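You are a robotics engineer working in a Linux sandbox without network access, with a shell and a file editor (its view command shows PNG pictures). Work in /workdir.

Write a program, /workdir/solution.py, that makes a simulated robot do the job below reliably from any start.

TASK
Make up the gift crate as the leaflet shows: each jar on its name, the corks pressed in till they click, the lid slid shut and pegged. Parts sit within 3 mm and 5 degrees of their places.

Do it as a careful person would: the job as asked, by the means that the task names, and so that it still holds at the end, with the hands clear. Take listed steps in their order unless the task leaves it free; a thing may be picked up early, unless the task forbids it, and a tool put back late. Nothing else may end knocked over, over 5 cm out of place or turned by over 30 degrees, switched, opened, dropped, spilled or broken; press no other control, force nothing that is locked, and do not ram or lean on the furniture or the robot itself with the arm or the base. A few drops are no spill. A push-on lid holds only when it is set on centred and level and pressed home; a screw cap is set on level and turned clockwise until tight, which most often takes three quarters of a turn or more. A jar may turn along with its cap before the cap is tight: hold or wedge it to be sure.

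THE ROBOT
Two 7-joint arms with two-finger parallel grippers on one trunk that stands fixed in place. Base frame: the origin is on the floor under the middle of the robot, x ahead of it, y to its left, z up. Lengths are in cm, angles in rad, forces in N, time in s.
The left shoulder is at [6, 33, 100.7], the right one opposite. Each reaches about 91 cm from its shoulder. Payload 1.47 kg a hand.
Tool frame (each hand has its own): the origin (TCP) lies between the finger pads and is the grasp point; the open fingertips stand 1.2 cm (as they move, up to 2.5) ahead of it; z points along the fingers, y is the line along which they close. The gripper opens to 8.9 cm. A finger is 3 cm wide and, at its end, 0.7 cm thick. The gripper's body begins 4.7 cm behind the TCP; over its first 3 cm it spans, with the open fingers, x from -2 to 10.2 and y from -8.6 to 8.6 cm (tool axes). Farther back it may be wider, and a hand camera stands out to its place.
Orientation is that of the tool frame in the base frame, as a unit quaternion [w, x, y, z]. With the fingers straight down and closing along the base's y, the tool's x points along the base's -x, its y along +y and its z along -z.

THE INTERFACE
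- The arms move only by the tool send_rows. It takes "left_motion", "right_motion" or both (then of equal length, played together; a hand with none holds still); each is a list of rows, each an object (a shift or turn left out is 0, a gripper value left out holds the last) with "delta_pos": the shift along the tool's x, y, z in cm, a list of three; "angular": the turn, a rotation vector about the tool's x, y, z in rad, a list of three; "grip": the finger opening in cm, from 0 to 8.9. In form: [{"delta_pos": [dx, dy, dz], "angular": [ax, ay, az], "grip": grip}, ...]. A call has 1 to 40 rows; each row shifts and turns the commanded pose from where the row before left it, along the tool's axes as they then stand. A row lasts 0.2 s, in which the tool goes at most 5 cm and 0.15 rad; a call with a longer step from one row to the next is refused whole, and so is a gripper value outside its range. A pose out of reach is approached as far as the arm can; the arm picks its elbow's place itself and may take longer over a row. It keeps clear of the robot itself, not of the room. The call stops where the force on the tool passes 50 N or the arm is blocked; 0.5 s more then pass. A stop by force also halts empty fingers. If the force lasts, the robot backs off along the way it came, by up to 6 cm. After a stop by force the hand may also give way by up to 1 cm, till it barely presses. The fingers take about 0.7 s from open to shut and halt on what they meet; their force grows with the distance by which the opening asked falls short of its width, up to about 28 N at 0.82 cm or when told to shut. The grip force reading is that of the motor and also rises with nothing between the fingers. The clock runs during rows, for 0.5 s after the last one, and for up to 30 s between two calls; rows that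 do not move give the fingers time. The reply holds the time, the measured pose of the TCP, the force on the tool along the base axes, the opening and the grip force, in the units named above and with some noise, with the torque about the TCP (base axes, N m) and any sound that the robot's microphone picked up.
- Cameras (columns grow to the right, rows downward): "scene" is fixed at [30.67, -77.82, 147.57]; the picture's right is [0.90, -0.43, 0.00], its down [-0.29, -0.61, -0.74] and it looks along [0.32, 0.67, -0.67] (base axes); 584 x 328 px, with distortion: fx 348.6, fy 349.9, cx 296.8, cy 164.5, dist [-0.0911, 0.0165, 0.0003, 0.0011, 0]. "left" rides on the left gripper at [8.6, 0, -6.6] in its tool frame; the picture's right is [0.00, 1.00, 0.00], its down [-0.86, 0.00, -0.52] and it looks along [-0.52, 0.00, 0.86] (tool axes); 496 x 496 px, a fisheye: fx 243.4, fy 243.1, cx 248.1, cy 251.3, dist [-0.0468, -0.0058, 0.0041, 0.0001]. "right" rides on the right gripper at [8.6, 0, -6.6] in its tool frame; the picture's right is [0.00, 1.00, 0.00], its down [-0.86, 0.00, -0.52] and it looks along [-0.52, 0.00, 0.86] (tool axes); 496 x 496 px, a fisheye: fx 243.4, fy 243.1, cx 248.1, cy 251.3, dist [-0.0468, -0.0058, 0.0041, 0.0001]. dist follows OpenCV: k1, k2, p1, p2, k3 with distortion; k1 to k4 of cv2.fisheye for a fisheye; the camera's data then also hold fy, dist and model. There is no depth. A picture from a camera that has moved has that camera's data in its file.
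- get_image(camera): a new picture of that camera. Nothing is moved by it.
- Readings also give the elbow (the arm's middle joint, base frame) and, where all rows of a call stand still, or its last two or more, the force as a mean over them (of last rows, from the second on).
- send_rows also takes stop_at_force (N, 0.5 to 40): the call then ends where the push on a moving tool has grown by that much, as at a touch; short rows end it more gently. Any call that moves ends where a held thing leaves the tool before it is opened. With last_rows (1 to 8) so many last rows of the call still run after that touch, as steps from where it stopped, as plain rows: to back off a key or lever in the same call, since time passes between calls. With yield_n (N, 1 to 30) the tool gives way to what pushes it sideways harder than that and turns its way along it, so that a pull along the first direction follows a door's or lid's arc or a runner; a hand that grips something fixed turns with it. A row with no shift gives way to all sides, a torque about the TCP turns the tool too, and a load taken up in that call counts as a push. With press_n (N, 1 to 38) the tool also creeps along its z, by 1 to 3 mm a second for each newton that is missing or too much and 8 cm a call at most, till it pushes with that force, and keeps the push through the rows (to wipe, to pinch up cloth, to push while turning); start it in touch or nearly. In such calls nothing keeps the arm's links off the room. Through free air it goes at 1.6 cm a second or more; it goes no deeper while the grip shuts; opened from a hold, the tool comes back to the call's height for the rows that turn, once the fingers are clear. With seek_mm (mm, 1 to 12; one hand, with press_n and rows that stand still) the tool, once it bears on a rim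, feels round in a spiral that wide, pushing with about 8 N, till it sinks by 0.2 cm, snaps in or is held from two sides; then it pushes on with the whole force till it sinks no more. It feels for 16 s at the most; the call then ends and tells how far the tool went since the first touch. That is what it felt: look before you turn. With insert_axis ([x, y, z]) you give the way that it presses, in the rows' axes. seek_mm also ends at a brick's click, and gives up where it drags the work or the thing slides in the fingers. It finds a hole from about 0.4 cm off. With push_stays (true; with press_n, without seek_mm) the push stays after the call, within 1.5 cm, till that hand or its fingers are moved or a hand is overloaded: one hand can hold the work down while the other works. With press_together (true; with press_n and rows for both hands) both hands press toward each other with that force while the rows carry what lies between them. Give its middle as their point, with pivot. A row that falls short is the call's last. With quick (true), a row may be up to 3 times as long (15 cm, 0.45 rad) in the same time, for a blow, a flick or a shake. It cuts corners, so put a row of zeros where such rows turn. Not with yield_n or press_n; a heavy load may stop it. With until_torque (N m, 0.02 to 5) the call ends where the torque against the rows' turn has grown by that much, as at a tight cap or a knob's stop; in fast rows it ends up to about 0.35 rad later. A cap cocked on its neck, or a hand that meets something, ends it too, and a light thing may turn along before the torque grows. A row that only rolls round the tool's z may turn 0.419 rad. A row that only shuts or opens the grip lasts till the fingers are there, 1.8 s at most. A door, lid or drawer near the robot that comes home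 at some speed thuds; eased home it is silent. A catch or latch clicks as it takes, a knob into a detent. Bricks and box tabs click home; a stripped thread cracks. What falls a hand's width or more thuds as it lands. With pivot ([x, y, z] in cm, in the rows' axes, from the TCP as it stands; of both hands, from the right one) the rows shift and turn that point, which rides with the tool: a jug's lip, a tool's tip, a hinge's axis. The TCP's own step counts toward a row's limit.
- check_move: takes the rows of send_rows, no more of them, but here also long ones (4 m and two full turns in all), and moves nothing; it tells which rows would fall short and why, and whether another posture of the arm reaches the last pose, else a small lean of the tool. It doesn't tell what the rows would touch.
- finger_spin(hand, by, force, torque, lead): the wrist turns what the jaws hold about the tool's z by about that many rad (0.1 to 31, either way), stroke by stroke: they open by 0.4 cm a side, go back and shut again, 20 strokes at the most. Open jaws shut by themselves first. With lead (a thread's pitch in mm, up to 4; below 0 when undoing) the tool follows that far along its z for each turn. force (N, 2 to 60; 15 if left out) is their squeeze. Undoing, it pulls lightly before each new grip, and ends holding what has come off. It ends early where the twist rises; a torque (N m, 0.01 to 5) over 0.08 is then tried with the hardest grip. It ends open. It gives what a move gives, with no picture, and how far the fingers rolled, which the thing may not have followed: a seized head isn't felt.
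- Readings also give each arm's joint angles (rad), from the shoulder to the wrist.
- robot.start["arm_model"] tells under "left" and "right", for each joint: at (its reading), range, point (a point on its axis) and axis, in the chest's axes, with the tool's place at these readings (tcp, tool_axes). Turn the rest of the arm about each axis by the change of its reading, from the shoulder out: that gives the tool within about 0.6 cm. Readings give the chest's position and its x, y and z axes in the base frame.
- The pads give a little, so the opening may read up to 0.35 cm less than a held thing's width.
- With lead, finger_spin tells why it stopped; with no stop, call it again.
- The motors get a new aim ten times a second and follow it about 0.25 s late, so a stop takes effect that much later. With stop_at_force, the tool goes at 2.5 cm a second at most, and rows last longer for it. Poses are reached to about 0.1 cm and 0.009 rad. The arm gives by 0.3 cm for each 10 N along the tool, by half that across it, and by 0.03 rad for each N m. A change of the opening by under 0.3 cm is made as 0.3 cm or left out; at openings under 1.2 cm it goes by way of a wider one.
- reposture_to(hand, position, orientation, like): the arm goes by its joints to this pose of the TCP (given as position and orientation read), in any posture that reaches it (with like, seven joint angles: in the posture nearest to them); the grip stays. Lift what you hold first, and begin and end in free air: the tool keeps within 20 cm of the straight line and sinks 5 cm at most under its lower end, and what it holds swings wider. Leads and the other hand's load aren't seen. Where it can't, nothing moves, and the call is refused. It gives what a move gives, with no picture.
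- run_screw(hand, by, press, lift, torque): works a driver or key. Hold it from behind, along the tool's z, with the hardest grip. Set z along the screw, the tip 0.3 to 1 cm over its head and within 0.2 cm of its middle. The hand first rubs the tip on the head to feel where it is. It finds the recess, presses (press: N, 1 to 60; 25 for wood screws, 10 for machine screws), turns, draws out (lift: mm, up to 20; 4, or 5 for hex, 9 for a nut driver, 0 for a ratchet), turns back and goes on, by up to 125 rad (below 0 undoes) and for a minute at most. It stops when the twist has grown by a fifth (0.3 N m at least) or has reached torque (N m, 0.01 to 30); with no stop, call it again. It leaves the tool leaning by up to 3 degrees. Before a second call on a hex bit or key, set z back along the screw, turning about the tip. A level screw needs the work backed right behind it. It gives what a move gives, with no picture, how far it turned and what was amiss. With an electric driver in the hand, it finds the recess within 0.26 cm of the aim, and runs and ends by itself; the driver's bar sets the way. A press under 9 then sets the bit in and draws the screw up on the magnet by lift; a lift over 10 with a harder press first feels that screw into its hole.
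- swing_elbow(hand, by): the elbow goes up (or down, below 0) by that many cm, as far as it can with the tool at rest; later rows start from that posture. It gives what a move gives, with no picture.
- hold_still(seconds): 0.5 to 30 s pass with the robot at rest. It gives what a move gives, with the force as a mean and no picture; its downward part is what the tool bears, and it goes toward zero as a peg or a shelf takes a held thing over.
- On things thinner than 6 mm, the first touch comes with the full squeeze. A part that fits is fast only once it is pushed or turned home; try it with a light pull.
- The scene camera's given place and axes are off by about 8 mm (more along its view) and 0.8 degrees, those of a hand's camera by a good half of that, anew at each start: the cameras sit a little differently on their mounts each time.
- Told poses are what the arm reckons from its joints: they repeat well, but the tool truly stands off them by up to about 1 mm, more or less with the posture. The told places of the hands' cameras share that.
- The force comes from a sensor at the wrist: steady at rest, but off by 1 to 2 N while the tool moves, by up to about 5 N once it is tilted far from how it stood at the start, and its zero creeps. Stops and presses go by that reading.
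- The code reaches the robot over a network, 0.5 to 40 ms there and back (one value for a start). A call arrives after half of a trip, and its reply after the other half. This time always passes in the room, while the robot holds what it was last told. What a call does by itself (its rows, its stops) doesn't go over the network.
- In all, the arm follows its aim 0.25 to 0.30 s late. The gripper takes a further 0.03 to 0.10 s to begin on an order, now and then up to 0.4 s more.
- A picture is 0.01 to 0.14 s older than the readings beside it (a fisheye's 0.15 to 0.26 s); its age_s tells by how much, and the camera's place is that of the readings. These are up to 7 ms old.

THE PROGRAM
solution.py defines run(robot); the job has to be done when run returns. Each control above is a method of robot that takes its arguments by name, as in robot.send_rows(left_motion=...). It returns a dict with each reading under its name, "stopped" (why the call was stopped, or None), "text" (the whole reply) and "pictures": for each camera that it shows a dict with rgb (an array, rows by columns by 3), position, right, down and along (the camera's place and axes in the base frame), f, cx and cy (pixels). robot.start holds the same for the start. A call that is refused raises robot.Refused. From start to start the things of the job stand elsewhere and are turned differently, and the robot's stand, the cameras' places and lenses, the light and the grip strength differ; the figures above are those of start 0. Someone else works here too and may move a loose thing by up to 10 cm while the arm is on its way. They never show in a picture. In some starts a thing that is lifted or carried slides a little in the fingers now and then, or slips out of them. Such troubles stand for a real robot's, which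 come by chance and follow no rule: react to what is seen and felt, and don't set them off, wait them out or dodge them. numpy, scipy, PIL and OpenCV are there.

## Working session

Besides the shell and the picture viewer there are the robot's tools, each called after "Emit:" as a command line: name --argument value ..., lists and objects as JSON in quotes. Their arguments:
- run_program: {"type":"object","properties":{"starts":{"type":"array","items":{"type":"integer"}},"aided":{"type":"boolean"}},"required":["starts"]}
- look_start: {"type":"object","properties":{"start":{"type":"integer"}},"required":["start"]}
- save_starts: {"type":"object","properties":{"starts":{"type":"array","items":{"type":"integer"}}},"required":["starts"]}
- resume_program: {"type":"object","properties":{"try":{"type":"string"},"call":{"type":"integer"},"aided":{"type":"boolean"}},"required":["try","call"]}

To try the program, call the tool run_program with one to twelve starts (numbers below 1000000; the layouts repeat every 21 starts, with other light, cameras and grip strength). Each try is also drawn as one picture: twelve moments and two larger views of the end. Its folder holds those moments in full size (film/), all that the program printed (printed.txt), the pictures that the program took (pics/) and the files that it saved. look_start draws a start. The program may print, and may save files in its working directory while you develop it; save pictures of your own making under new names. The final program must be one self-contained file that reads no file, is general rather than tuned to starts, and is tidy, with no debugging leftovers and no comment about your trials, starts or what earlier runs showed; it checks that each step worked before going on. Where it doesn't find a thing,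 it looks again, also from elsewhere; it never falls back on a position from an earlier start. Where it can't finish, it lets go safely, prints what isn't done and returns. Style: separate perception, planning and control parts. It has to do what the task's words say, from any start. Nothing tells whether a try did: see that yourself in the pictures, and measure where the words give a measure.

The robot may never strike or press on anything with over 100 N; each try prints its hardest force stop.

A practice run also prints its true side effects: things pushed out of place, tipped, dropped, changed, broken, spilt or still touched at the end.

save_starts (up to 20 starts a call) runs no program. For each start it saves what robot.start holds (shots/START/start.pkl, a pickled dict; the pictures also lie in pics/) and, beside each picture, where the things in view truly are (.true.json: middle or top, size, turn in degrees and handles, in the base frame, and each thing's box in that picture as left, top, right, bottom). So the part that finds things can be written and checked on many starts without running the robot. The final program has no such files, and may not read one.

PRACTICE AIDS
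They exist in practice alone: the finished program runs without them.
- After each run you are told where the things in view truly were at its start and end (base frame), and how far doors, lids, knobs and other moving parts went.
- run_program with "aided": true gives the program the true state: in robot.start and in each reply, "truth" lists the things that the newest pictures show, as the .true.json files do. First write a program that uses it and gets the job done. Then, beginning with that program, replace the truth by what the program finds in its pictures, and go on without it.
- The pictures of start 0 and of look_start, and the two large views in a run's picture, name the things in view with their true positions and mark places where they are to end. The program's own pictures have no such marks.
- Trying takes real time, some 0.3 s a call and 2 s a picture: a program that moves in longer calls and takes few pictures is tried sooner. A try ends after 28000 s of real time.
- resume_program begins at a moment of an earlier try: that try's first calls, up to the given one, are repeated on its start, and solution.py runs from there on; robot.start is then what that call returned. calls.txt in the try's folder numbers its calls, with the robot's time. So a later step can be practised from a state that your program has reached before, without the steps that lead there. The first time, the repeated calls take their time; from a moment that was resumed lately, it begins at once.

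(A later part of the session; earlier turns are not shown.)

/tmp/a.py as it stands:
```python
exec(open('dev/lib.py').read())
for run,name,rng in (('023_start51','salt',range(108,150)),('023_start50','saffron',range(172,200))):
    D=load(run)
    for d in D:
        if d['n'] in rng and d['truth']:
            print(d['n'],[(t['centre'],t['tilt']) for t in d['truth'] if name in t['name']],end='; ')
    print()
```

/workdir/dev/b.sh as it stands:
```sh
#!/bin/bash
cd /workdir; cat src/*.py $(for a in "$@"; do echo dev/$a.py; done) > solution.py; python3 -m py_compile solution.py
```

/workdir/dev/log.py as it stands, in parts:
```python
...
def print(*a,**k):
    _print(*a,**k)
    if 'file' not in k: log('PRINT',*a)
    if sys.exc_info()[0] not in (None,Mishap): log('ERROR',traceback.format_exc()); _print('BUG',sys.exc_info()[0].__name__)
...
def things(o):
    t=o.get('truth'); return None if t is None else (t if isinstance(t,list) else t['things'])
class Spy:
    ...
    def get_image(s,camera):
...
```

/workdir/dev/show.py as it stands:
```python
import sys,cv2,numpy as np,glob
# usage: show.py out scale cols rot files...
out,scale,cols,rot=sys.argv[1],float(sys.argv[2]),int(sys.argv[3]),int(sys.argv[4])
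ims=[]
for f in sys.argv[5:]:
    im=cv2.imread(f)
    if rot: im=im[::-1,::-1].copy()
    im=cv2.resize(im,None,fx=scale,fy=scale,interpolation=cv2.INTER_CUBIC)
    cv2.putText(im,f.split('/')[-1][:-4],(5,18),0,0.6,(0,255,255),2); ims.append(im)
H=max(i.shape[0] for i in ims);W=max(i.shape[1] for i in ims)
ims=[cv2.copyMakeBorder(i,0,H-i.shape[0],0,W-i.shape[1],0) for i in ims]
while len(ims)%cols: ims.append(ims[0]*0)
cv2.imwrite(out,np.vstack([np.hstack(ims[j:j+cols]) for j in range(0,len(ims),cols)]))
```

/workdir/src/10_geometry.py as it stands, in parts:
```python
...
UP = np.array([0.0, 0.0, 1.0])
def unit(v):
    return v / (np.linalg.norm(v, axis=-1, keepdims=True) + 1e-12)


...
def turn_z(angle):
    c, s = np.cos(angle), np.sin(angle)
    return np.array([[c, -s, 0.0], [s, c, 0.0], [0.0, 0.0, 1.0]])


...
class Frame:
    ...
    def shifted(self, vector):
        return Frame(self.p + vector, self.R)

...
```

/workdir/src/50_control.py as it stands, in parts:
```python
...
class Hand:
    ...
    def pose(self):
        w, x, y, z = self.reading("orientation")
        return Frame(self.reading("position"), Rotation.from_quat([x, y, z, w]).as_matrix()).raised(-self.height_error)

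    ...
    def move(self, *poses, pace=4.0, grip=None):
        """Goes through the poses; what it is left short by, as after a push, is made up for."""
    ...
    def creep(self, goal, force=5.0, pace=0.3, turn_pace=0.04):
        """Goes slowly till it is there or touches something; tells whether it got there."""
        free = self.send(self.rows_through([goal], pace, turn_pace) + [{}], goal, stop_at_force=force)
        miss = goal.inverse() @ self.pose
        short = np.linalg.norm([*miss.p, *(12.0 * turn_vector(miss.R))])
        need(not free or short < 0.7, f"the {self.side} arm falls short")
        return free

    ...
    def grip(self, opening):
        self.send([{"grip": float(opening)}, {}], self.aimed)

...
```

```bash
cd /workdir && cat > dev/w1.py <<'E'
def ex(job):
    spy=job.arms.hands['right'].robot; r=job.arms.hands['right']; l=job.arms.hands['left']
    def rest(tag):
        o=spy.hold_still(seconds=1.0); r.reply=l.reply=o
        _print(tag,'p',np.array(o['right_position']),'F',np.array(o['right_wrist_force']),'T',np.array(o['right_wrist_torque']),'w',o['right_grip_width'],'Fl',np.array(o['left_wrist_force']))
    def truth():
        o=spy.r.get_image(camera='right'); spy.r.get_image(camera='left')
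        for t in things(o) or []:
            if 'crate' in t['name'] or 'sliding' in t['name']: _print(t['name'],t['centre'],t['yaw'],t.get('tilt'))
    rest('stall'); truth()
    way=turn_z(np.radians(-92))[:,0]*-1
    for f in (5.0,10.0,15.0):
        ok=r.creep(r.aimed.shifted(2.0*way),f,0.2); rest(f'push {f} {ok}')
    truth()
EXPERIMENT[0]=ex
E
dev/b.sh log w1
```

```text
(no output)
```

Emit:
resume_program --try "036_start20" --call 553 --aided true

```text
start 20: the program ran to its end; ended at 1188 s after 11 calls; force stops 0; side effects: taster lid is still touched; taster crate is still touched; picture: runs/037_start20/film.png
truly, at the start (base frame, cm): gift crate middle [71.8, -6.4, 77.7], turned -92.0 degrees; long divider middle [56.8, -2.1, 76.2], turned -87.0 degrees; short divider middle [58.6, -26.6, 76.2], turned -6.0 degrees; short divider middle [58.1, -31.0, 76.2], turned -6.0 degrees; short divider middle [57.6, -35.3, 76.2], turned -6.0 degrees; pesto jar middle [85.3, 29.7, 76.6], turned -72.0 degrees; olive jar middle [78.3, 33.7, 76.6], turned -98.0 degrees; pepper jar middle [84.0, 13.8, 76.6], turned -110.0 degrees; honey jar middle [75.7, 15.3, 76.6], turned -89.0 degrees; salt jar middle [66.1, 38.5, 76.1], turned -114.0 degrees; chilli jar middle [78.5, 26.2, 76.1], turned -107.0 degrees; juniper jar middle [66.1, 24.9, 76.1], turned -108.0 degrees; saffron jar middle [68.4, 13.9, 76.1], turned -98.0 degrees; sliding lid middle [75.3, -36.7, 75.0], turned -88.0 degrees; lid peg middle [53.9, -44.0, 76.6], turned -107.0 degrees; lid peg middle [57.7, -45.2, 76.6], turned -107.0 degrees
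truly, at the end (base frame, cm): gift crate middle [69.6, -5.2, 77.7], turned -92.0 degrees; long divider middle [69.6, -4.7, 76.4], turned -92.0 degrees; short divider middle [69.4, -11.2, 76.4], turned -2.0 degrees; short divider middle [69.8, 1.6, 76.4], turned -2.0 degrees; short divider middle [69.6, -4.7, 76.4], turned -2.0 degrees; pesto jar middle [73.1, 4.8, 77.2], turned -28.0 degrees; olive jar middle [72.8, -1.6, 77.2], turned -115.0 degrees; pepper jar middle [72.7, -8.1, 77.2], turned -120.0 degrees; honey jar middle [72.5, -14.4, 77.2], turned -121.0 degrees; salt jar middle [66.8, 4.9, 76.7], turned -159.0 degrees; chilli jar middle [66.6, -1.6, 76.7], turned -110.0 degrees; juniper jar middle [66.2, -7.8, 76.7], turned -103.0 degrees; saffron jar middle [66.1, -14.3, 76.7], turned -64.0 degrees; sliding lid middle [68.6, -27.8, 81.2], turned -94.0 degrees; lid peg middle [53.9, -44.0, 76.6], turned -107.0 degrees; lid peg middle [57.7, -45.2, 76.6], turned -107.0 degrees
stall p [ 67.5  -42.17  83.87] F [1.9 1.9 1.9] T [ 0.12  0.1  -0.14] w 1.6 Fl [0.  0.2 0.4]
gift crate [69.4, -6.0, 77.7] -92.0 0
sliding lid [68.4, -29.4, 81.1] -93.0 2
push 5.0 False p [ 67.44 -42.11  83.86] F [ 1.2 -0.7  2.5] T [ 0.18  0.06 -0.13] w 1.6 Fl [0.2 1.1 0.6]
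push 10.0 False p [ 67.46 -41.66  83.87] F [1.4 1.8 1.9] T [ 0.06  0.06 -0.18] w 1.6 Fl [-0.5  0.6  0.3]
FAILED Mishap('the right arm falls short') need call 8
VERDICT jars 8 max 0.17 lid,pegs [23.  -0.2  7.2] [ 39.7 -14.3   2.6] [ 40.8 -10.5   2.6]
cpu 1 pics 2 calls 8
```

```bash
cd /workdir && ls runs/037_start20/pics | grep png | tail -8; cat runs/037_start20/log.txt | cut -c1-330 | head -30; grep -n "SILL\b" src/20_kit.py | head; sed -n 25,45p src/20_kit.py; grep -n "def crate_shape" -A32 src/20_kit.py
```

```text
614_right.png
615_left.png
621_left.png
622_right.png
623_right.png
#1 1177s r _run_module_as_main:203>ex:2684>rest:2678 p[ 67.5  -42.17  83.87] a[-3.  5. -0.] F[1.9 1.9 1.9] w1.6 g27.7 J[-0.3  0.6  0.2  1.6 -0.2  0.8 -0. ]  
#2 1179s r ex:2687>creep:2631>creep:1873 p[ 67.42 -42.1   83.89] a[-3.  5. -0.] F[2.  0.  0.6] w1.6 g28.1 J[-0.3  0.6  0.2  1.6 -0.2  0.8  0. ] stopped in row 6 (right hand): the force on the tool changed by as much as was asked; the commanded pose now lies on the row's line, as far along as the tool got 
#3 1180s r _run_module_as_main:203>ex:2687>rest:2678 p[ 67.44 -42.11  83.86] a[-3.  5. -0.] F[ 1.2 -0.7  2.5] w1.6 g28.2 J[-0.3  0.6  0.2  1.6 -0.2  0.8  0. ]  
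#4 1183s r ex:2687>creep:2631>creep:1873 p[ 67.42 -41.64  83.89] a[-3.  5. -0.] F[ 0.9 -0.3  1.2] w1.6 g27.8 J[-0.3  0.6  0.2  1.7 -0.2  0.8  0. ] stopped in row 10 (right hand): the force on the tool changed by as much as was asked; the commanded pose now lies on the row's line, as far along as the tool got 
#5 1184s r _run_module_as_main:203>ex:2687>rest:2678 p[ 67.46 -41.66  83.87] a[-3.  5. -0.] F[1.4 1.8 1.9] w1.6 g27.5 J[-0.3  0.6  0.2  1.6 -0.2  0.8  0. ]  
#6 1188s r ex:2687>creep:2631>creep:1873 p[ 67.52 -40.55  83.96] a[-4.  5. -1.] F[ 0.  -8.2  3.2] w1.6 g27.4 J[-0.3  0.6  0.2  1.7 -0.2  0.8  0. ]  
Traceback (most recent call last):
  File "solution.py", line 2665, in run
    try: EXPERIMENT[0](job) if EXPERIMENT[0] else job.run()
         ~~~~~~~~~~~~~^^^^^
  File "solution.py", line 2687, in ex
    ok=r.creep(r.aimed.shifted(2.0*way),f,0.2); rest(f'push {f} {ok}')
  File "solution.py", line 2631, in creep
    r=_creep(h,goal,*a,**k); m=goal.inverse()@h.pose; e=np.linalg.norm([*m.p,*(12*turn_vector(m.R))])
  File "solution.py", line 1876, in creep
    need(not free or short < 0.7, f"the {self.side} arm falls short")
    ~~~~^^^^^^^^^^^^^^^^^^^^^^^^^^^^^^^^^^^^^^^^^^^^^^^^^^^^^^^^^^^^^
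  File "solution.py", line 1748, in need
    raise Mishap(otherwise)
<run_path>.Mishap: the right arm falls short

#7 PIC 0 l _run_module_as_main:203 
#8 PIC 1 r _run_module_as_main:203 
PRINT FAILED Mishap('the right arm falls short') need call 8
TRUTH [{'name': 'gift crate', 'centre': [69.6, -5.2, 77.7], 'yaw': -92.0, 'tilt': 0, 'foot_top_z': [74.0, 81.5]}, {'name': 'long divider', 'centre': [69.6, -4.7, 76.4], 'yaw': -92.0, 'tilt': 0, 'foot_top_z': [74.6, 78.2]}, {'name': 'short divider', 'centre': [69.4, -11.2, 76.4], 'yaw': -2.0, 'tilt': 0, 'foot_top_z': [74.6, 78.2]
PRINT VERDICT jars 8 max 0.17 lid,pegs [23.  -0.2  7.2] [ 39.7 -14.3   2.6] [ 40.8 -10.5   2.6]
PRINT cpu 1 pics 2 calls 8
32:FLOOR, RIM, SILL = 0.6, 7.4, 6.3
36:HOLES = [np.array([13.6, y, SILL]) for y in (4.0, -4.0)]
184:                Edges(rectangle((12.8, 14.4), (-6.2, 6.2)), SILL, "wood", sides=(1,)),
185:                Edges(rectangle((12.8, 14.4), (-6.2, 6.2)), SILL, "wood", "hole", sides=(3,))]
189:              Solid.box((12.8, 14.4), (-7.2, 7.2), (0, SILL)),
195:                   Solid.box((-13.2, 14.4), (s * 6.4, s * 6.8), (SILL, SILL + 0.5))]
    "saffron": ((168, 150, 44), (0.12, 0.35, 0.8)),
}
BACK_ROW = ("pesto", "olive", "pepper", "honey")
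FRONT_ROW = ("salt", "chilli", "juniper", "saffron")

# The crate's x runs towards its low end, where the lid goes in; its y points to the back.
PITCH = 6.4
FLOOR, RIM, SILL = 0.6, 7.4, 6.3
GUIDE_TOP = 4.5
CELLS = {name: np.array([PITCH * (i - 1.5), y, FLOOR])
         for row, y in ((BACK_ROW, PITCH / 2), (FRONT_ROW, -PITCH / 2)) for i, name in enumerate(row)}
HOLES = [np.array([13.6, y, SILL]) for y in (4.0, -4.0)]
DIVIDER_HEIGHT, STAND_LIFT = 3.6, 0.4
LID_PLATE, BAR_X, BAR_TOP = 0.42, 12.76, 1.93
CAPPED_HEIGHT, OPEN_HEIGHT = 5.3, 4.2
CORK_RADIUS, CORK_PLUG, CORK_HEIGHT = 1.76, 0.75, 1.9
PEG_SHANK, PEG_HEIGHT = 3.1, 4.5
ACROSS, END_TO_END, FACE_TO_FACE = ring(1.0, 0.0, 24), np.array([UP, -UP]), np.array([(0, 1, 0), (0, -1, 0)], float)


class Outline:
180:def crate_shape():
181-    outer, inner = rectangle((-13.6, 14.4), (-7.2, 7.2)), rectangle((-12.8, 12.0), (-6.4, 6.4))
182-    contours = [Edges(outer, RIM, "wood", sides=(0, 2, 3)),
183-                Edges(inner[::-1], RIM, "wood", "hole", sides=(0, 2, 3)),
184-                Edges(rectangle((12.8, 14.4), (-6.2, 6.2)), SILL, "wood", sides=(1,)),
185-                Edges(rectangle((12.8, 14.4), (-6.2, 6.2)), SILL, "wood", "hole", sides=(3,))]
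186-    contours += [Outline(ring(0.36, 0) + hole, "hole", "wood", spot=True) for hole in HOLES]
187-    solids = [Solid.box((-13.6, 14.4), (-7.2, 7.2), (0, FLOOR)),
188-              Solid.box((-13.6, -12.8), (-7.2, 7.2), (0, RIM)),
189-              Solid.box((12.8, 14.4), (-7.2, 7.2), (0, SILL)),
190-              Solid.box((-13.6, 14.4), (6.4, 7.2), (0, RIM)),
191-              Solid.box((-13.6, 14.4), (-7.2, -6.4), (0, RIM))]
192-    for s in (-1, 1):
193-        solids += [Solid.box((x - 0.6, x + 0.6), (s * 5.6, s * 6.4), (0, GUIDE_TOP)) for x in (-PITCH, 0, PITCH)]
194-        solids += [Solid.box((s * 12.0, s * 12.8), (-0.6, 0.6), (0, GUIDE_TOP)),
195-                   Solid.box((-13.2, 14.4), (s * 6.4, s * 6.8), (SILL, SILL + 0.5))]
196-    return Shape("wood", outer, (0, RIM), contours + name_dots(), solids, min_score=0.28)
197-
198-
199-def divider_shape(length, clips_at, slots, slot_zs):
200-    half, top = length / 2, DIVIDER_HEIGHT
201-    side = [(-half, 0), (half, 0), (half, top - 0.3), (half - 0.3, top), (0.3 - half, top), (-half, top - 0.3)]
202-    points = [(x, y, z) for x, z in side for y in (-0.15, 0.15)]
203-    stand = [Solid.box((x - 0.6, x + 0.6), (-y, y), (-STAND_LIFT, z))
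204-             for x in (-clips_at, clips_at) for y, z in ((2.25, 0.0), (0.9, 1.05))]
205-    stand.append(Solid.box((-clips_at, clips_at), (-2.25, -1.2), (-STAND_LIFT, 0.0)))
206-    shape = Shape("wood", rectangle((-half, half), (-0.15, 0.15)), (0, top), [Outline(points, "wood")],
207-                  [Solid.box((-half, half), (-0.15, 0.15), (0, top))], [Outline(points)], stand, 0.38)
208-    shape.sketch = divider_sketch(half, slots, slot_zs)
209-    shape.slots = np.array([(x, 0.0, z) for x, z in product(slots, np.linspace(*slot_zs, 8)[1:-1])])
210-    for x in np.linspace(1.2 - half, half - 1.2, 2 * int(half) - 1):
211-        shape.pinches += [(0.05 * abs(x), (x, 0, top / 2), END_TO_END, top, (0.8, 0.45, 0.2))]
212-        shape.pinches += [(0.05 * abs(x), (x, 0, z), FACE_TO_FACE, 0.3, (0.6,)) for z in (0.7, top - 0.7)]
```

```bash
cd /workdir/runs/037_start20/pics && python3 /workdir/dev/show.py /tmp/a.png 1.5 2 1 614_right.png 615_left.png 621_left.png 622_right.png; grep -o "{'name': 'sliding lid[^}]*}" ../log.txt
```

```text
{'name': 'sliding lid', 'centre': [68.6, -27.8, 81.2], 'yaw': -94.0, 'tilt': 1, 'foot_top_z': [79.9, 82.5]}
```

View /tmp/a.png

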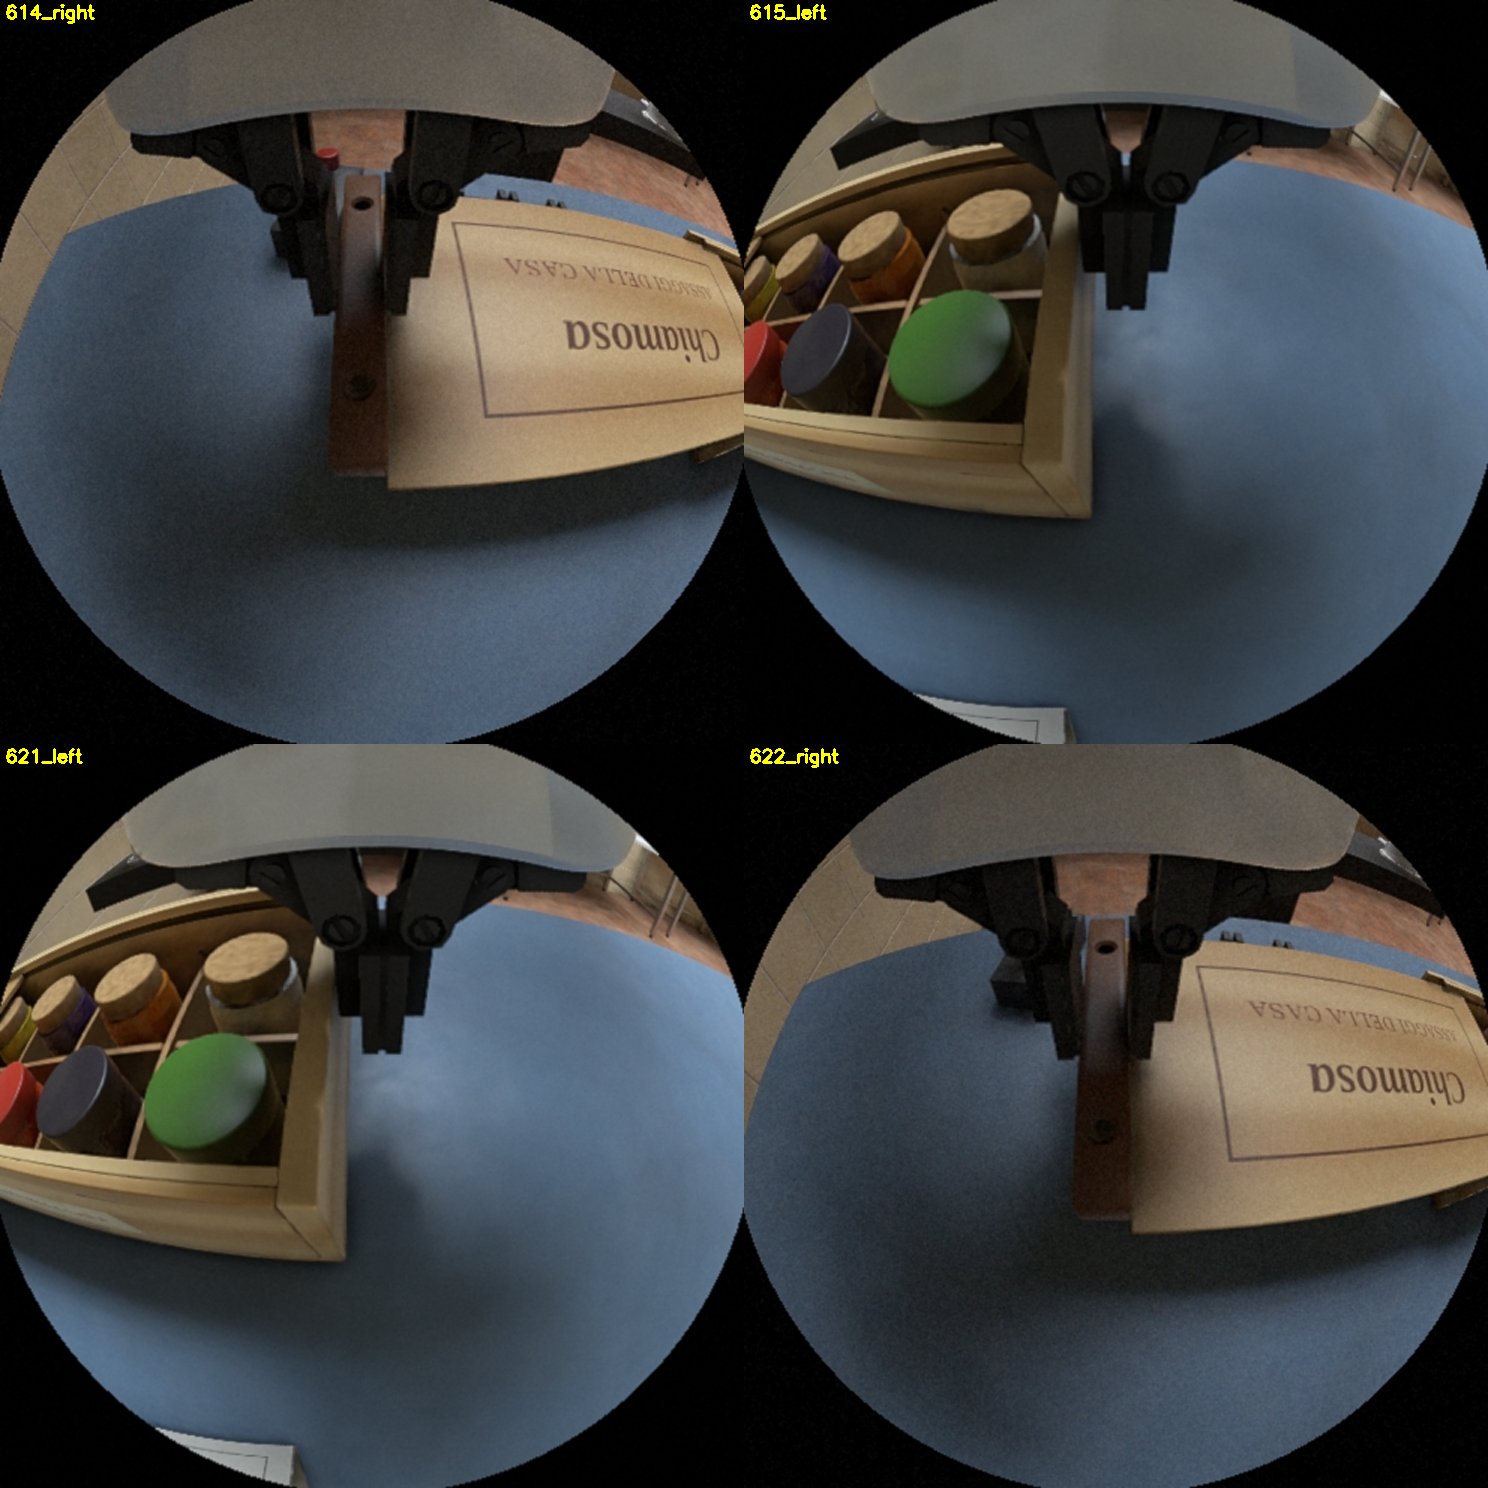

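```bash
cd /workdir && cat > dev/w1.py <<'E'
def ex(job):
    spy=job.arms.hands['right'].robot; r=job.arms.hands['right']; l=job.arms.hands['left']
    def rest(tag):
        o=spy.hold_still(seconds=1.0); r.reply=l.reply=o
        o2=spy.r.get_image(camera='right'); T={t['name']:t for t in things(o2) or []}; t=T.get('sliding lid'); c=T.get('gift crate')
        _print(tag,'p',np.array(o['right_position']),'y%.1f'%np.degrees(r.pose.yaw),'F',np.array(o['right_wrist_force']),'T',np.array(o['right_wrist_torque']),t and (t['centre'],t['yaw'],t['tilt'],t['foot_top_z']),c and c['centre'])
    rest('start')
    way=r.pose.R[:,1]*np.sign(r.pose.R[1,1]); way[2]=0; way=unit(way); p0=r.pose
    for d,z,f,pace in ((3.3,0,3,0.2),(3.3,-0.75,4,0.1),(4.5,-0.75,4,0.15),(6.0,-0.75,4,0.15),(7.0,-0.74,5,0.3)):
        ok=r.creep(p0.shifted(d*way+z*UP),f,pace); rest(f'{d} {z} {ok}')
    r.grip(r.opening+1.2); rest('open')
EXPERIMENT[0]=ex
E
dev/b.sh log w1
```

```text
(no output)
```

Emit:
resume_program --try "036_start20" --call 549 --aided true

```text
start 20: the program ran to its end; ended at 1190 s after 21 calls; force stops 0; side effects: none; picture: runs/038_start20/film.png
truly, at the start (base frame, cm): gift crate middle [71.8, -6.4, 77.7], turned -92.0 degrees; long divider middle [56.8, -2.1, 76.2], turned -87.0 degrees; short divider middle [58.6, -26.6, 76.2], turned -6.0 degrees; short divider middle [58.1, -31.0, 76.2], turned -6.0 degrees; short divider middle [57.6, -35.3, 76.2], turned -6.0 degrees; pesto jar middle [85.3, 29.7, 76.6], turned -72.0 degrees; olive jar middle [78.3, 33.7, 76.6], turned -98.0 degrees; pepper jar middle [84.0, 13.8, 76.6], turned -110.0 degrees; honey jar middle [75.7, 15.3, 76.6], turned -89.0 degrees; salt jar middle [66.1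, 38.5, 76.1], turned -114.0 degrees; chilli jar middle [78.5, 26.2, 76.1], turned -107.0 degrees; juniper jar middle [66.1, 24.9, 76.1], turned -108.0 degrees; saffron jar middle [68.4, 13.9, 76.1], turned -98.0 degrees; sliding lid middle [75.3, -36.7, 75.0], turned -88.0 degrees; lid peg middle [53.9, -44.0, 76.6], turned -107.0 degrees; lid peg middle [57.7, -45.2, 76.6], turned -107.0 degrees
truly, at the end (base frame, cm): gift crate middle [69.4, -5.9, 77.7], turned -92.0 degrees; long divider middle [69.4, -5.5, 76.4], turned -92.0 degrees; short divider middle [69.2, -11.9, 76.4], turned -2.0 degrees; short divider middle [69.6, 0.8, 76.4], turned -2.0 degrees; short divider middle [69.4, -5.5, 76.4], turned -2.0 degrees; pesto jar middle [73.0, 4.0, 77.2], turned -29.0 degrees; olive jar middle [72.6, -2.4, 77.2], turned -115.0 degrees; pepper jar middle [72.5, -8.9, 77.2], turned -120.0 degrees; honey jar middle [72.2, -15.2, 77.2], turned -121.0 degrees; salt jar middle [66.6, 4.1, 76.7], turned -159.0 degrees; chilli jar middle [66.4, -2.3, 76.7], turned -110.0 degrees; juniper jar middle [66.0, -8.6, 76.7], turned -103.0 degrees; saffron jar middle [65.9, -15.1, 76.7], turned -64.0 degrees; sliding lid middle [68.4, -29.3, 81.2], turned -93.0 degrees; lid peg middle [53.9, -44.0, 76.6], turned -107.0 degrees; lid peg middle [57.7, -45.2, 76.6], turned -107.0 degrees
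start p [ 67.15 -48.71  84.55] y-2.8 F [ 0.8 -0.5 -0.4] T [0.   0.1  0.03] ([68.0, -36.0, 82.1], -93.0, 0, [81.0, 83.1]) [69.3, -6.4, 77.7]
3.3 0 True p [ 67.28 -45.44  84.57] y-2.8 F [ 0.8 -0.5 -0.5] T [-0.01  0.09  0.02] ([68.1, -32.7, 82.1], -93.0, 0, [81.0, 83.1]) [69.3, -6.4, 77.7]
3.3 -0.75 True p [ 67.34 -45.45  83.82] y-2.8 F [ 1.3 -0.5  0.5] T [ 0.24  0.14 -0.05] ([68.1, -32.7, 81.1], -93.0, 1, [79.7, 82.4]) [69.3, -6.4, 77.7]
4.5 -0.75 True p [ 67.37 -44.24  83.79] y-2.8 F [ 0.8 -0.4 -0.1] T [0.09 0.1  0.07] ([68.2, -31.5, 81.1], -93.0, 2, [79.7, 82.5]) [69.3, -6.4, 77.7]
6.0 -0.75 True p [ 67.47 -42.87  83.82] y-2.9 F [-0.1 -3.5  1. ] T [0.12 0.05 0.  ] ([68.3, -30.1, 81.1], -93.0, 2, [79.8, 82.5]) [69.3, -6.3, 77.7]
7.0 -0.74 False p [ 67.48 -42.06  83.91] y-3.1 F [0.7 0.4 1. ] T [ 0.17 -0.09  0.17] ([68.4, -29.3, 81.2], -93.0, 1, [79.8, 82.5]) [69.4, -5.9, 77.7]
open p [ 67.49 -42.13  83.89] y-3.1 F [ 0.5 -0.7  0.5] T [0.12 0.04 0.03] ([68.4, -29.3, 81.2], -93.0, 1, [79.8, 82.5]) [69.4, -5.9, 77.7]
VERDICT jars 8 max 0.13 lid,pegs [23.8 -0.2  7.2] [ 39.  -14.2   2.6] [ 40.1 -10.3   2.6]
cpu 1 pics 0 calls 13
```

```bash
cd /workdir && grep -n "def fit_held" -B1 -A22 src/30_perception.py; grep -n "def fit_standing" -A14 src/30_perception.py; grep -n "def pose_between" -A10 src/*.py; grep -n "def pose_numbers" -A10 src/*.py; grep -n "def tool_angles" -A8 src/*.py; sed -n 292,306p src/40_planning.py; cat dev/ed.py
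```

```text
289-
290:def fit_held(view, shape, frame, tool, blockers):
291-    """Fits a thing between the fingers, where it can only slide along the pads and swivel on them."""
292-    spans = [(0, 0.96, 0.12), (2, 1.32, 0.12), (4, 0.21, min(0.03, 0.15 / shape.radius))]
293-    frame = snap(view, shape.silhouette, frame, tool, spans, blockers)
294-    return Fit([view], shape, frame, [(0, 0.5), (2, 0.5), (4, 0.1)], blockers, (3, 2), tool, shape.silhouette)
295-
296-
297-def fit_floating(view, frame):
298-    """Fits the crate with the freedoms that take up a camera's unknown mount error."""
299-    freedoms = sliding(CRATE) + [(2, 1.5), (3, 0.03), (4, 0.03)]
300-    fits = [Fit([view], CRATE, frame.raised(dz), freedoms, (), (20, 12, 6, 3, 2)) for dz in (0.0, -0.8, 0.8)]
301-    return max(fits, key=lambda fit: fit.count)
302-
303-
304-def calibrate(views, frames, table=None):
305-    """The camera's mount error and the crate's frame, from the name dots seen from several sides.
306-
307-    Also gives the share of the dots' edges that agree, which is low if the crate moved meanwhile.
308-    The table's height, where it has been felt, steadies the result.
309-    """
310-    dots = name_dots()
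311-    x = np.r_[views[0].mount_error, frames[0].p, frames[0].yaw]
312-
275:def fit_standing(view, shape, frame, reach, blockers=()):
276-    """Fits a thing that rests on something level, within about `reach` of the frame."""
277-    if frame.tilt > 0.01 and shape is not LID:
278-        return Fit([view], shape, frame, [(0, 0.3), (1, 0.3), (5, 0.03)], blockers, (4, 2),
279-                   Frame(frame(shape.sketch.middle)), shape.silhouette)
280-    if shape.round:
281-        frame = snap(view, shape.contours, frame, Frame(frame.p), [(0, reach, 0.07), (1, reach, 0.07)], blockers)
282-        return Fit([view], shape, frame, sliding(shape), blockers, (2, 2))
283-    starts = [frame]
284-    if shape in (CRATE, LID):    # their long sides fit just as well when they are off lengthwise
285-        slid = snap(view, shape.contours, frame, frame, [(0, 2.1, 0.07)], blockers)
286-        starts = [slid] if np.linalg.norm(slid.p - frame.p) < 0.2 else [frame, slid]
287-    return max((Fit([view], shape, start, sliding(shape), blockers) for start in starts), key=lambda fit: fit.count)
288-
289-
src/40_planning.py:100:def pose_between(a, b, share, side):
src/40_planning.py-101-    """Poses blend by position, yaw, lean and roll, so that what is held upright stays upright."""
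src/40_planning.py-102-    c = pose_numbers(a, side) * (1 - share) + pose_numbers(b, side) * share
src/40_planning.py-103-    return Frame(c[:3], tool_axes(*c[3:]))
src/40_planning.py-104-
src/40_planning.py-105-
src/40_planning.py-106-def pose_numbers(pose, side):
src/40_planning.py-107-    angles, ahead = tool_angles(pose.R), bearing(side, pose.p)
src/40_planning.py-108-    angles[0] = ahead + wrap(angles[0] - ahead)
src/40_planning.py-109-    return np.r_[pose.p, angles]
src/40_planning.py-110-
src/40_planning.py:106:def pose_numbers(pose, side):
src/40_planning.py-107-    angles, ahead = tool_angles(pose.R), bearing(side, pose.p)
src/40_planning.py-108-    angles[0] = ahead + wrap(angles[0] - ahead)
src/40_planning.py-109-    return np.r_[pose.p, angles]
src/40_planning.py-110-
src/40_planning.py-111-
src/40_planning.py-112-def route(scene, side, start, goal, points):
src/40_planning.py-113-    """Poses that take the tool, with these points on it, up, across and down to the goal.
src/40_planning.py-114-
src/40_planning.py-115-    A long way stays above the tallest part throughout, since any of them may be moved into it.
src/40_planning.py-116-    """
src/10_geometry.py:174:def tool_angles(R):
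src/10_geometry.py-175-    """The yaw, lean and roll that tool_axes turns into R."""
src/10_geometry.py-176-    m = R @ FINGERS_DOWN
src/10_geometry.py-177-    yaw = np.arctan2(m[1, 0] - m[0, 1], m[0, 0] + m[1, 1])
src/10_geometry.py-178-    swing = turn_vector(turn_z(-yaw) @ m)
src/10_geometry.py-179-    return np.array([yaw, -swing[1], swing[0]])
src/10_geometry.py-180-
src/10_geometry.py-181-
src/10_geometry.py-182-def bearing(side, point):
        journeys.append((0.3 * turning, [askew.raised(RIM + 0.7 - GUIDE_TOP), askew, square, down]))
    return rigid_options(scene, divider, grips, journeys, 0.3, 2.0)


LID_SHUT = Frame((HOLES[0][0] - BAR_X, 0.0, SILL))
LID_TRAVEL = 27.2     # from where its leading edge is level with the crate's low end


def plan_lid(scene, lid):
    grips = [(cost + 0.1 * abs(along), grip) for along in (0.0, 2.0, -2.0)
             for cost, grip in edge_grips(np.array([BAR_X, along, BAR_TOP]), (np.pi / 2, -np.pi / 2), 1.6, 1.35)]
    outs = (8.0, 0.0) if lid.packed else (LID_TRAVEL + 2, 8.0, 0.0)
    journey = [scene.crate.frame @ LID_SHUT.shifted((out, 0, 0.2)) for out in outs]
    return plan_taking(scene, lid, rigid_options(scene, lid, grips, [(0.0, journey)], 1.6, 3.4))

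import re
def sub(f,a,b,n=1):
    f='/workdir/src/'+f if '/' not in f else f
    s=open(f).read(); assert a in s,(f,a); open(f,'w').write(s.replace(a,b) if n==0 else s.replace(a,b,n))
def cut(f,a,b,new):
    """replace from marker a up to (not including) marker b"""
    f='/workdir/src/'+f if '/' not in f else f
    s=open(f).read(); i=s.index(a); j=len(s) if b is None else s.index(b,i+1); open(f,'w').write(s[:i]+new+s[j:])
```

```bash
cd /workdir && python3 - <<'E'
import glob,re
for f in sorted(glob.glob('runs/03[125]*/log.txt')+glob.glob('runs/026*/log.txt')):
    L=open(f).read().split('\n')
    for i,l in enumerate(L):
        if 'start_lid' in l and 'check_hold' in l and 'PIC' in l:
            print(f.split('/')[1][4:],l.split('held lid')[-1], re.sub(' +',' ',L[i+1].split(' t')[1].split('sliding')[0]))
E
grep -H "STEP.*the lid" runs/035_start100/log.txt runs/032_start85/log.txt runs/032_start90/log.txt
```

```text
start63  off [0.03 0.05 0.84] tilt 0 0.4 moved [ 0. -0. 0.25] n206 sh0.94 dbt0.03 
start64  off [-0.1   0.01  0.75] tilt 0 0.4 moved [ 0.02 -0. 0.14] n203 sh0.91 dbt0.03 
start65  off [-0.13 -0.05  0.67] tilt 0 2.0 moved [-0.03 -0. -0.08] n136 sh0.67 dbt0.04 
start66  off [ 0.   -0.02  0.88] tilt 0 0.9 moved [-0.01 0. 0.18] n187 sh0.87 dbt0.02 
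start67  off [ 0.04 -0.02  0.75] tilt 0 0.6 moved [-0.03 0. 0.13] n196 sh0.87 dbt0.02 
start68  off [0.08 0.18 0.83] tilt 0 0.4 moved [0.08 0. 0.19] n187 sh0.93 dbt0.03 
start69  off [-0.13 -0.02  0.79] tilt 0 1.0 moved [ 0. -0. 0.16] n172 sh0.78 dbt0.03 
start70  off [-0.11 -0.06  0.82] tilt 0 0.3 moved [-0.03 -0. 0.14] n183 sh0.86 dbt0.02 
start71  off [ 0.   -0.08  0.87] tilt 0 0.3 moved [-0.1 -0. -0.07] n172 sh0.82 dbt0.03 
start72  off [-0.09  0.01  0.78] tilt 0 0.8 moved [0.02 0. 0.28] n169 sh0.77 dbt0.03 
start73  off [-0.04  0.    0.81] tilt 0 0.3 moved [ 0. -0. 0.27] n178 sh0.84 dbt0.02 
start74  off [-0.03  0.03  0.78] tilt 0 0.1 moved [0.14 0.01 0.25] n205 sh0.90 dbt0.03 
start84  off [ 0.08 -0.05  0.83] tilt 0 0.8 moved [ 0.01 -0. 0.23] n183 sh0.83 dbt0.02 
start86  off [-0.04  0.01  0.84] tilt 0 0.4 moved [-0.07 -0. -0. ] n166 sh0.92 dbt0.05 
start88  off [-0.12  0.06  0.82] tilt 0 0.2 moved [-0.02 -0. 0.24] n211 sh0.94 dbt0.02 
start85  off [-0.06  0.01  0.83] tilt 0 1.0 moved [ 0.06 -0. 0.22] n182 sh0.79 dbt0.03 
start86  off [0.02 0.   0.77] tilt 0 0.2 moved [0.04 0. 0.2 ] n171 sh0.86 dbt0.03 
start87  off [-0.17  0.1   0.92] tilt 0 1.0 moved [ 0.01 -0. 0.24] n206 sh0.88 dbt0.04 
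start89  off [0.1  0.05 0.83] tilt 0 0.5 moved [0.06 0. 0.24] n197 sh0.90 dbt0.03 
start90  off [-0.13  0.02  0.79] tilt 0 0.3 moved [0.1 0. 0.2] n204 sh0.84 dbt0.03 
start91  off [-0.07 -0.03  0.86] tilt 0 0.4 moved [0.02 0. 0.21] n175 sh0.79 dbt0.02 
start92  off [-0.1   0.07  0.86] tilt 0 0.4 moved [-0.02 -0. 0.12] n178 sh0.86 dbt0.03 
start93  off [ 0.04 -0.05  0.87] tilt 0 0.8 moved [ 0. -0. 0.15] n184 sh0.86 dbt0.03 
start94  off [-0.07 -0.04  0.8 ] tilt 0 0.1 moved [-0. 0. 0.2] n166 sh0.76 dbt0.02 
start95  off [-0.02  0.    0.72] tilt 1 0.6 moved [0.03 0. 0.11] n193 sh0.88 dbt0.02 
start96  off [-0.08  0.1   0.77] tilt 0 0.4 moved [0.01 0. 0.12] n207 sh0.90 dbt0.04 
start100  off [-0.08  0.02  0.85] tilt 0 0.9 moved [ 0.03 -0.01 0.18] n179 sh0.89 dbt0.03 
start101  off [-0.    0.11  0.77] tilt 0 0.2 moved [-0.07 -0. 0.16] n197 sh0.94 dbt0.02 
start102  off [-0.18  0.09  0.83] tilt 0 0.6 moved [-0.05 -0.01 0.17] n154 sh0.86 dbt0.02 
start97  off [ 0.11 -0.02  0.74] tilt 0 0.2 moved [-0.02 -0. 0.17] n184 sh0.90 dbt0.03 
start98  off [-0.07 -0.01  0.83] tilt 0 0.6 moved [-0.02 0. 0.16] n178 sh0.82 dbt0.02 
runs/035_start100/log.txt:STEP 42 the lid after call 574
runs/035_start100/log.txt:STEP 43 the lid after call 597
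runs/032_start85/log.txt:STEP 42 the lid after call 576
runs/032_start85/log.txt:STEP 43 the lid after call 599
runs/032_start90/log.txt:STEP 42 the lid after call 485
runs/032_start90/log.txt:STEP 43 the lid after call 508
```

```bash
cd /workdir && cat > dev/w1.py <<'E'
def ex(job):
    spy=job.arms.hands['right'].robot; r=job.arms.hands['right']; l=job.arms.hands['left']
    def rest(tag):
        o=spy.hold_still(seconds=1.0); r.reply=l.reply=o
        o2=spy.r.get_image(camera='right'); T={t['name']:t for t in things(o2) or []}; t=T.get('sliding lid'); c=T.get('gift crate')
        _print(tag,'p',np.array(o['right_position']),'F',np.array(o['right_wrist_force']),t and (t['centre'],t['tilt'],t['foot_top_z']),c and c['centre'])
    way=r.pose.R[:,1]*np.sign(r.pose.R[1,1]); way[2]=0; way=unit(way); p0=r.pose
    for d,z,f,pace in ((3.3,0,3,0.2),(3.3,-0.75,4,0.1),(6.0,-0.75,4,0.15)):
        ok=r.creep(p0.shifted(d*way+z*UP),f,pace)
    rest('in')
    r.grip(3.4); rest('open')
    r.move(p0.shifted(6*way-0.5*UP),pace=0.5)
    end=p0.shifted(30.8*way-0.5*UP)
    for _ in range(6):
        ok=r.creep(end,7.0,0.5); left=(end.p-r.pose.p)@way
        r.move(end.shifted(-(left+0.6)*way),pace=0.5); rest(f'push {left:.1f}')
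        if left<1: break
EXPERIMENT[0]=ex
E
dev/b.sh log w1
```

```text
(no output)
```

Emit:
resume_program --try "036_start20" --call 549 --aided true

```text
start 20: the program ran to its end; ended at 1200 s after 19 calls; force stops 0; side effects: taster crate is still touched; picture: runs/039_start20/film.png
truly, at the start (base frame, cm): gift crate middle [71.8, -6.4, 77.7], turned -92.0 degrees; long divider middle [56.8, -2.1, 76.2], turned -87.0 degrees; short divider middle [58.6, -26.6, 76.2], turned -6.0 degrees; short divider middle [58.1, -31.0, 76.2], turned -6.0 degrees; short divider middle [57.6, -35.3, 76.2], turned -6.0 degrees; pesto jar middle [85.3, 29.7, 76.6], turned -72.0 degrees; olive jar middle [78.3, 33.7, 76.6], turned -98.0 degrees; pepper jar middle [84.0, 13.8, 76.6], turned -110.0 degrees; honey jar middle [75.7, 15.3, 76.6], turned -89.0 degrees; salt jar middle [66.1, 38.5, 76.1], turned -114.0 degrees; chilli jar middle [78.5, 26.2, 76.1], turned -107.0 degrees; juniper jar middle [66.1, 24.9, 76.1], turned -108.0 degrees; saffron jar middle [68.4, 13.9, 76.1], turned -98.0 degrees; sliding lid middle [75.3, -36.7, 75.0], turned -88.0 degrees; lid peg middle [53.9, -44.0, 76.6], turned -107.0 degrees; lid peg middle [57.7, -45.2, 76.6], turned -107.0 degrees
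truly, at the end (base frame, cm): gift crate middle [69.4, -5.8, 77.7], turned -92.0 degrees; long divider middle [69.4, -5.4, 76.4], turned -92.0 degrees; short divider middle [69.2, -11.8, 76.4], turned -2.0 degrees; short divider middle [69.7, 0.9, 76.4], turned -2.0 degrees; short divider middle [69.4, -5.4, 76.4], turned -2.0 degrees; pesto jar middle [73.0, 4.1, 77.2], turned -29.0 degrees; olive jar middle [72.7, -2.3, 77.2], turned -115.0 degrees; pepper jar middle [72.5, -8.8, 77.2], turned -120.0 degrees; honey jar middle [72.2, -15.1, 77.2], turned -121.0 degrees; salt jar middle [66.7, 4.2, 76.7], turned -159.0 degrees; chilli jar middle [66.4, -2.2, 76.7], turned -110.0 degrees; juniper jar middle [66.0, -8.5, 76.7], turned -104.0 degrees; saffron jar middle [65.9, -14.9, 76.7], turned -65.0 degrees; sliding lid middle [69.4, -6.2, 81.4], turned -92.0 degrees; lid peg middle [53.9, -44.0, 76.6], turned -107.0 degrees; lid peg middle [57.7, -45.2, 76.6], turned -107.0 degrees
in p [ 67.4  -42.66  83.75] F [ 0.8 -0.5 -0.1] ([68.2, -29.9, 81.3], 0, [80.2, 82.4]) [69.3, -6.4, 77.7]
open p [ 67.4  -42.66  83.75] F [ 0.8 -0.6  0.3] ([68.2, -29.9, 81.1], 2, [79.8, 82.5]) [69.3, -6.4, 77.7]
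push 22.7 p [ 67.5  -41.22  84.01] F [ 0.9 -0.2  0.4] ([68.4, -28.4, 81.2], 1, [79.9, 82.5]) [69.4, -5.8, 77.7]
push 0.2 p [ 68.51 -18.78  84.18] F [ 0.7 -0.7  0.5] ([69.4, -6.2, 81.4], 0, [80.4, 82.4]) [69.4, -5.8, 77.7]
VERDICT jars 8 max 0.18 lid,pegs [0.8 0.  7.4] [ 39.1 -14.2   2.6] [ 40.2 -10.3   2.6]
cpu 1 pics 0 calls 14
```

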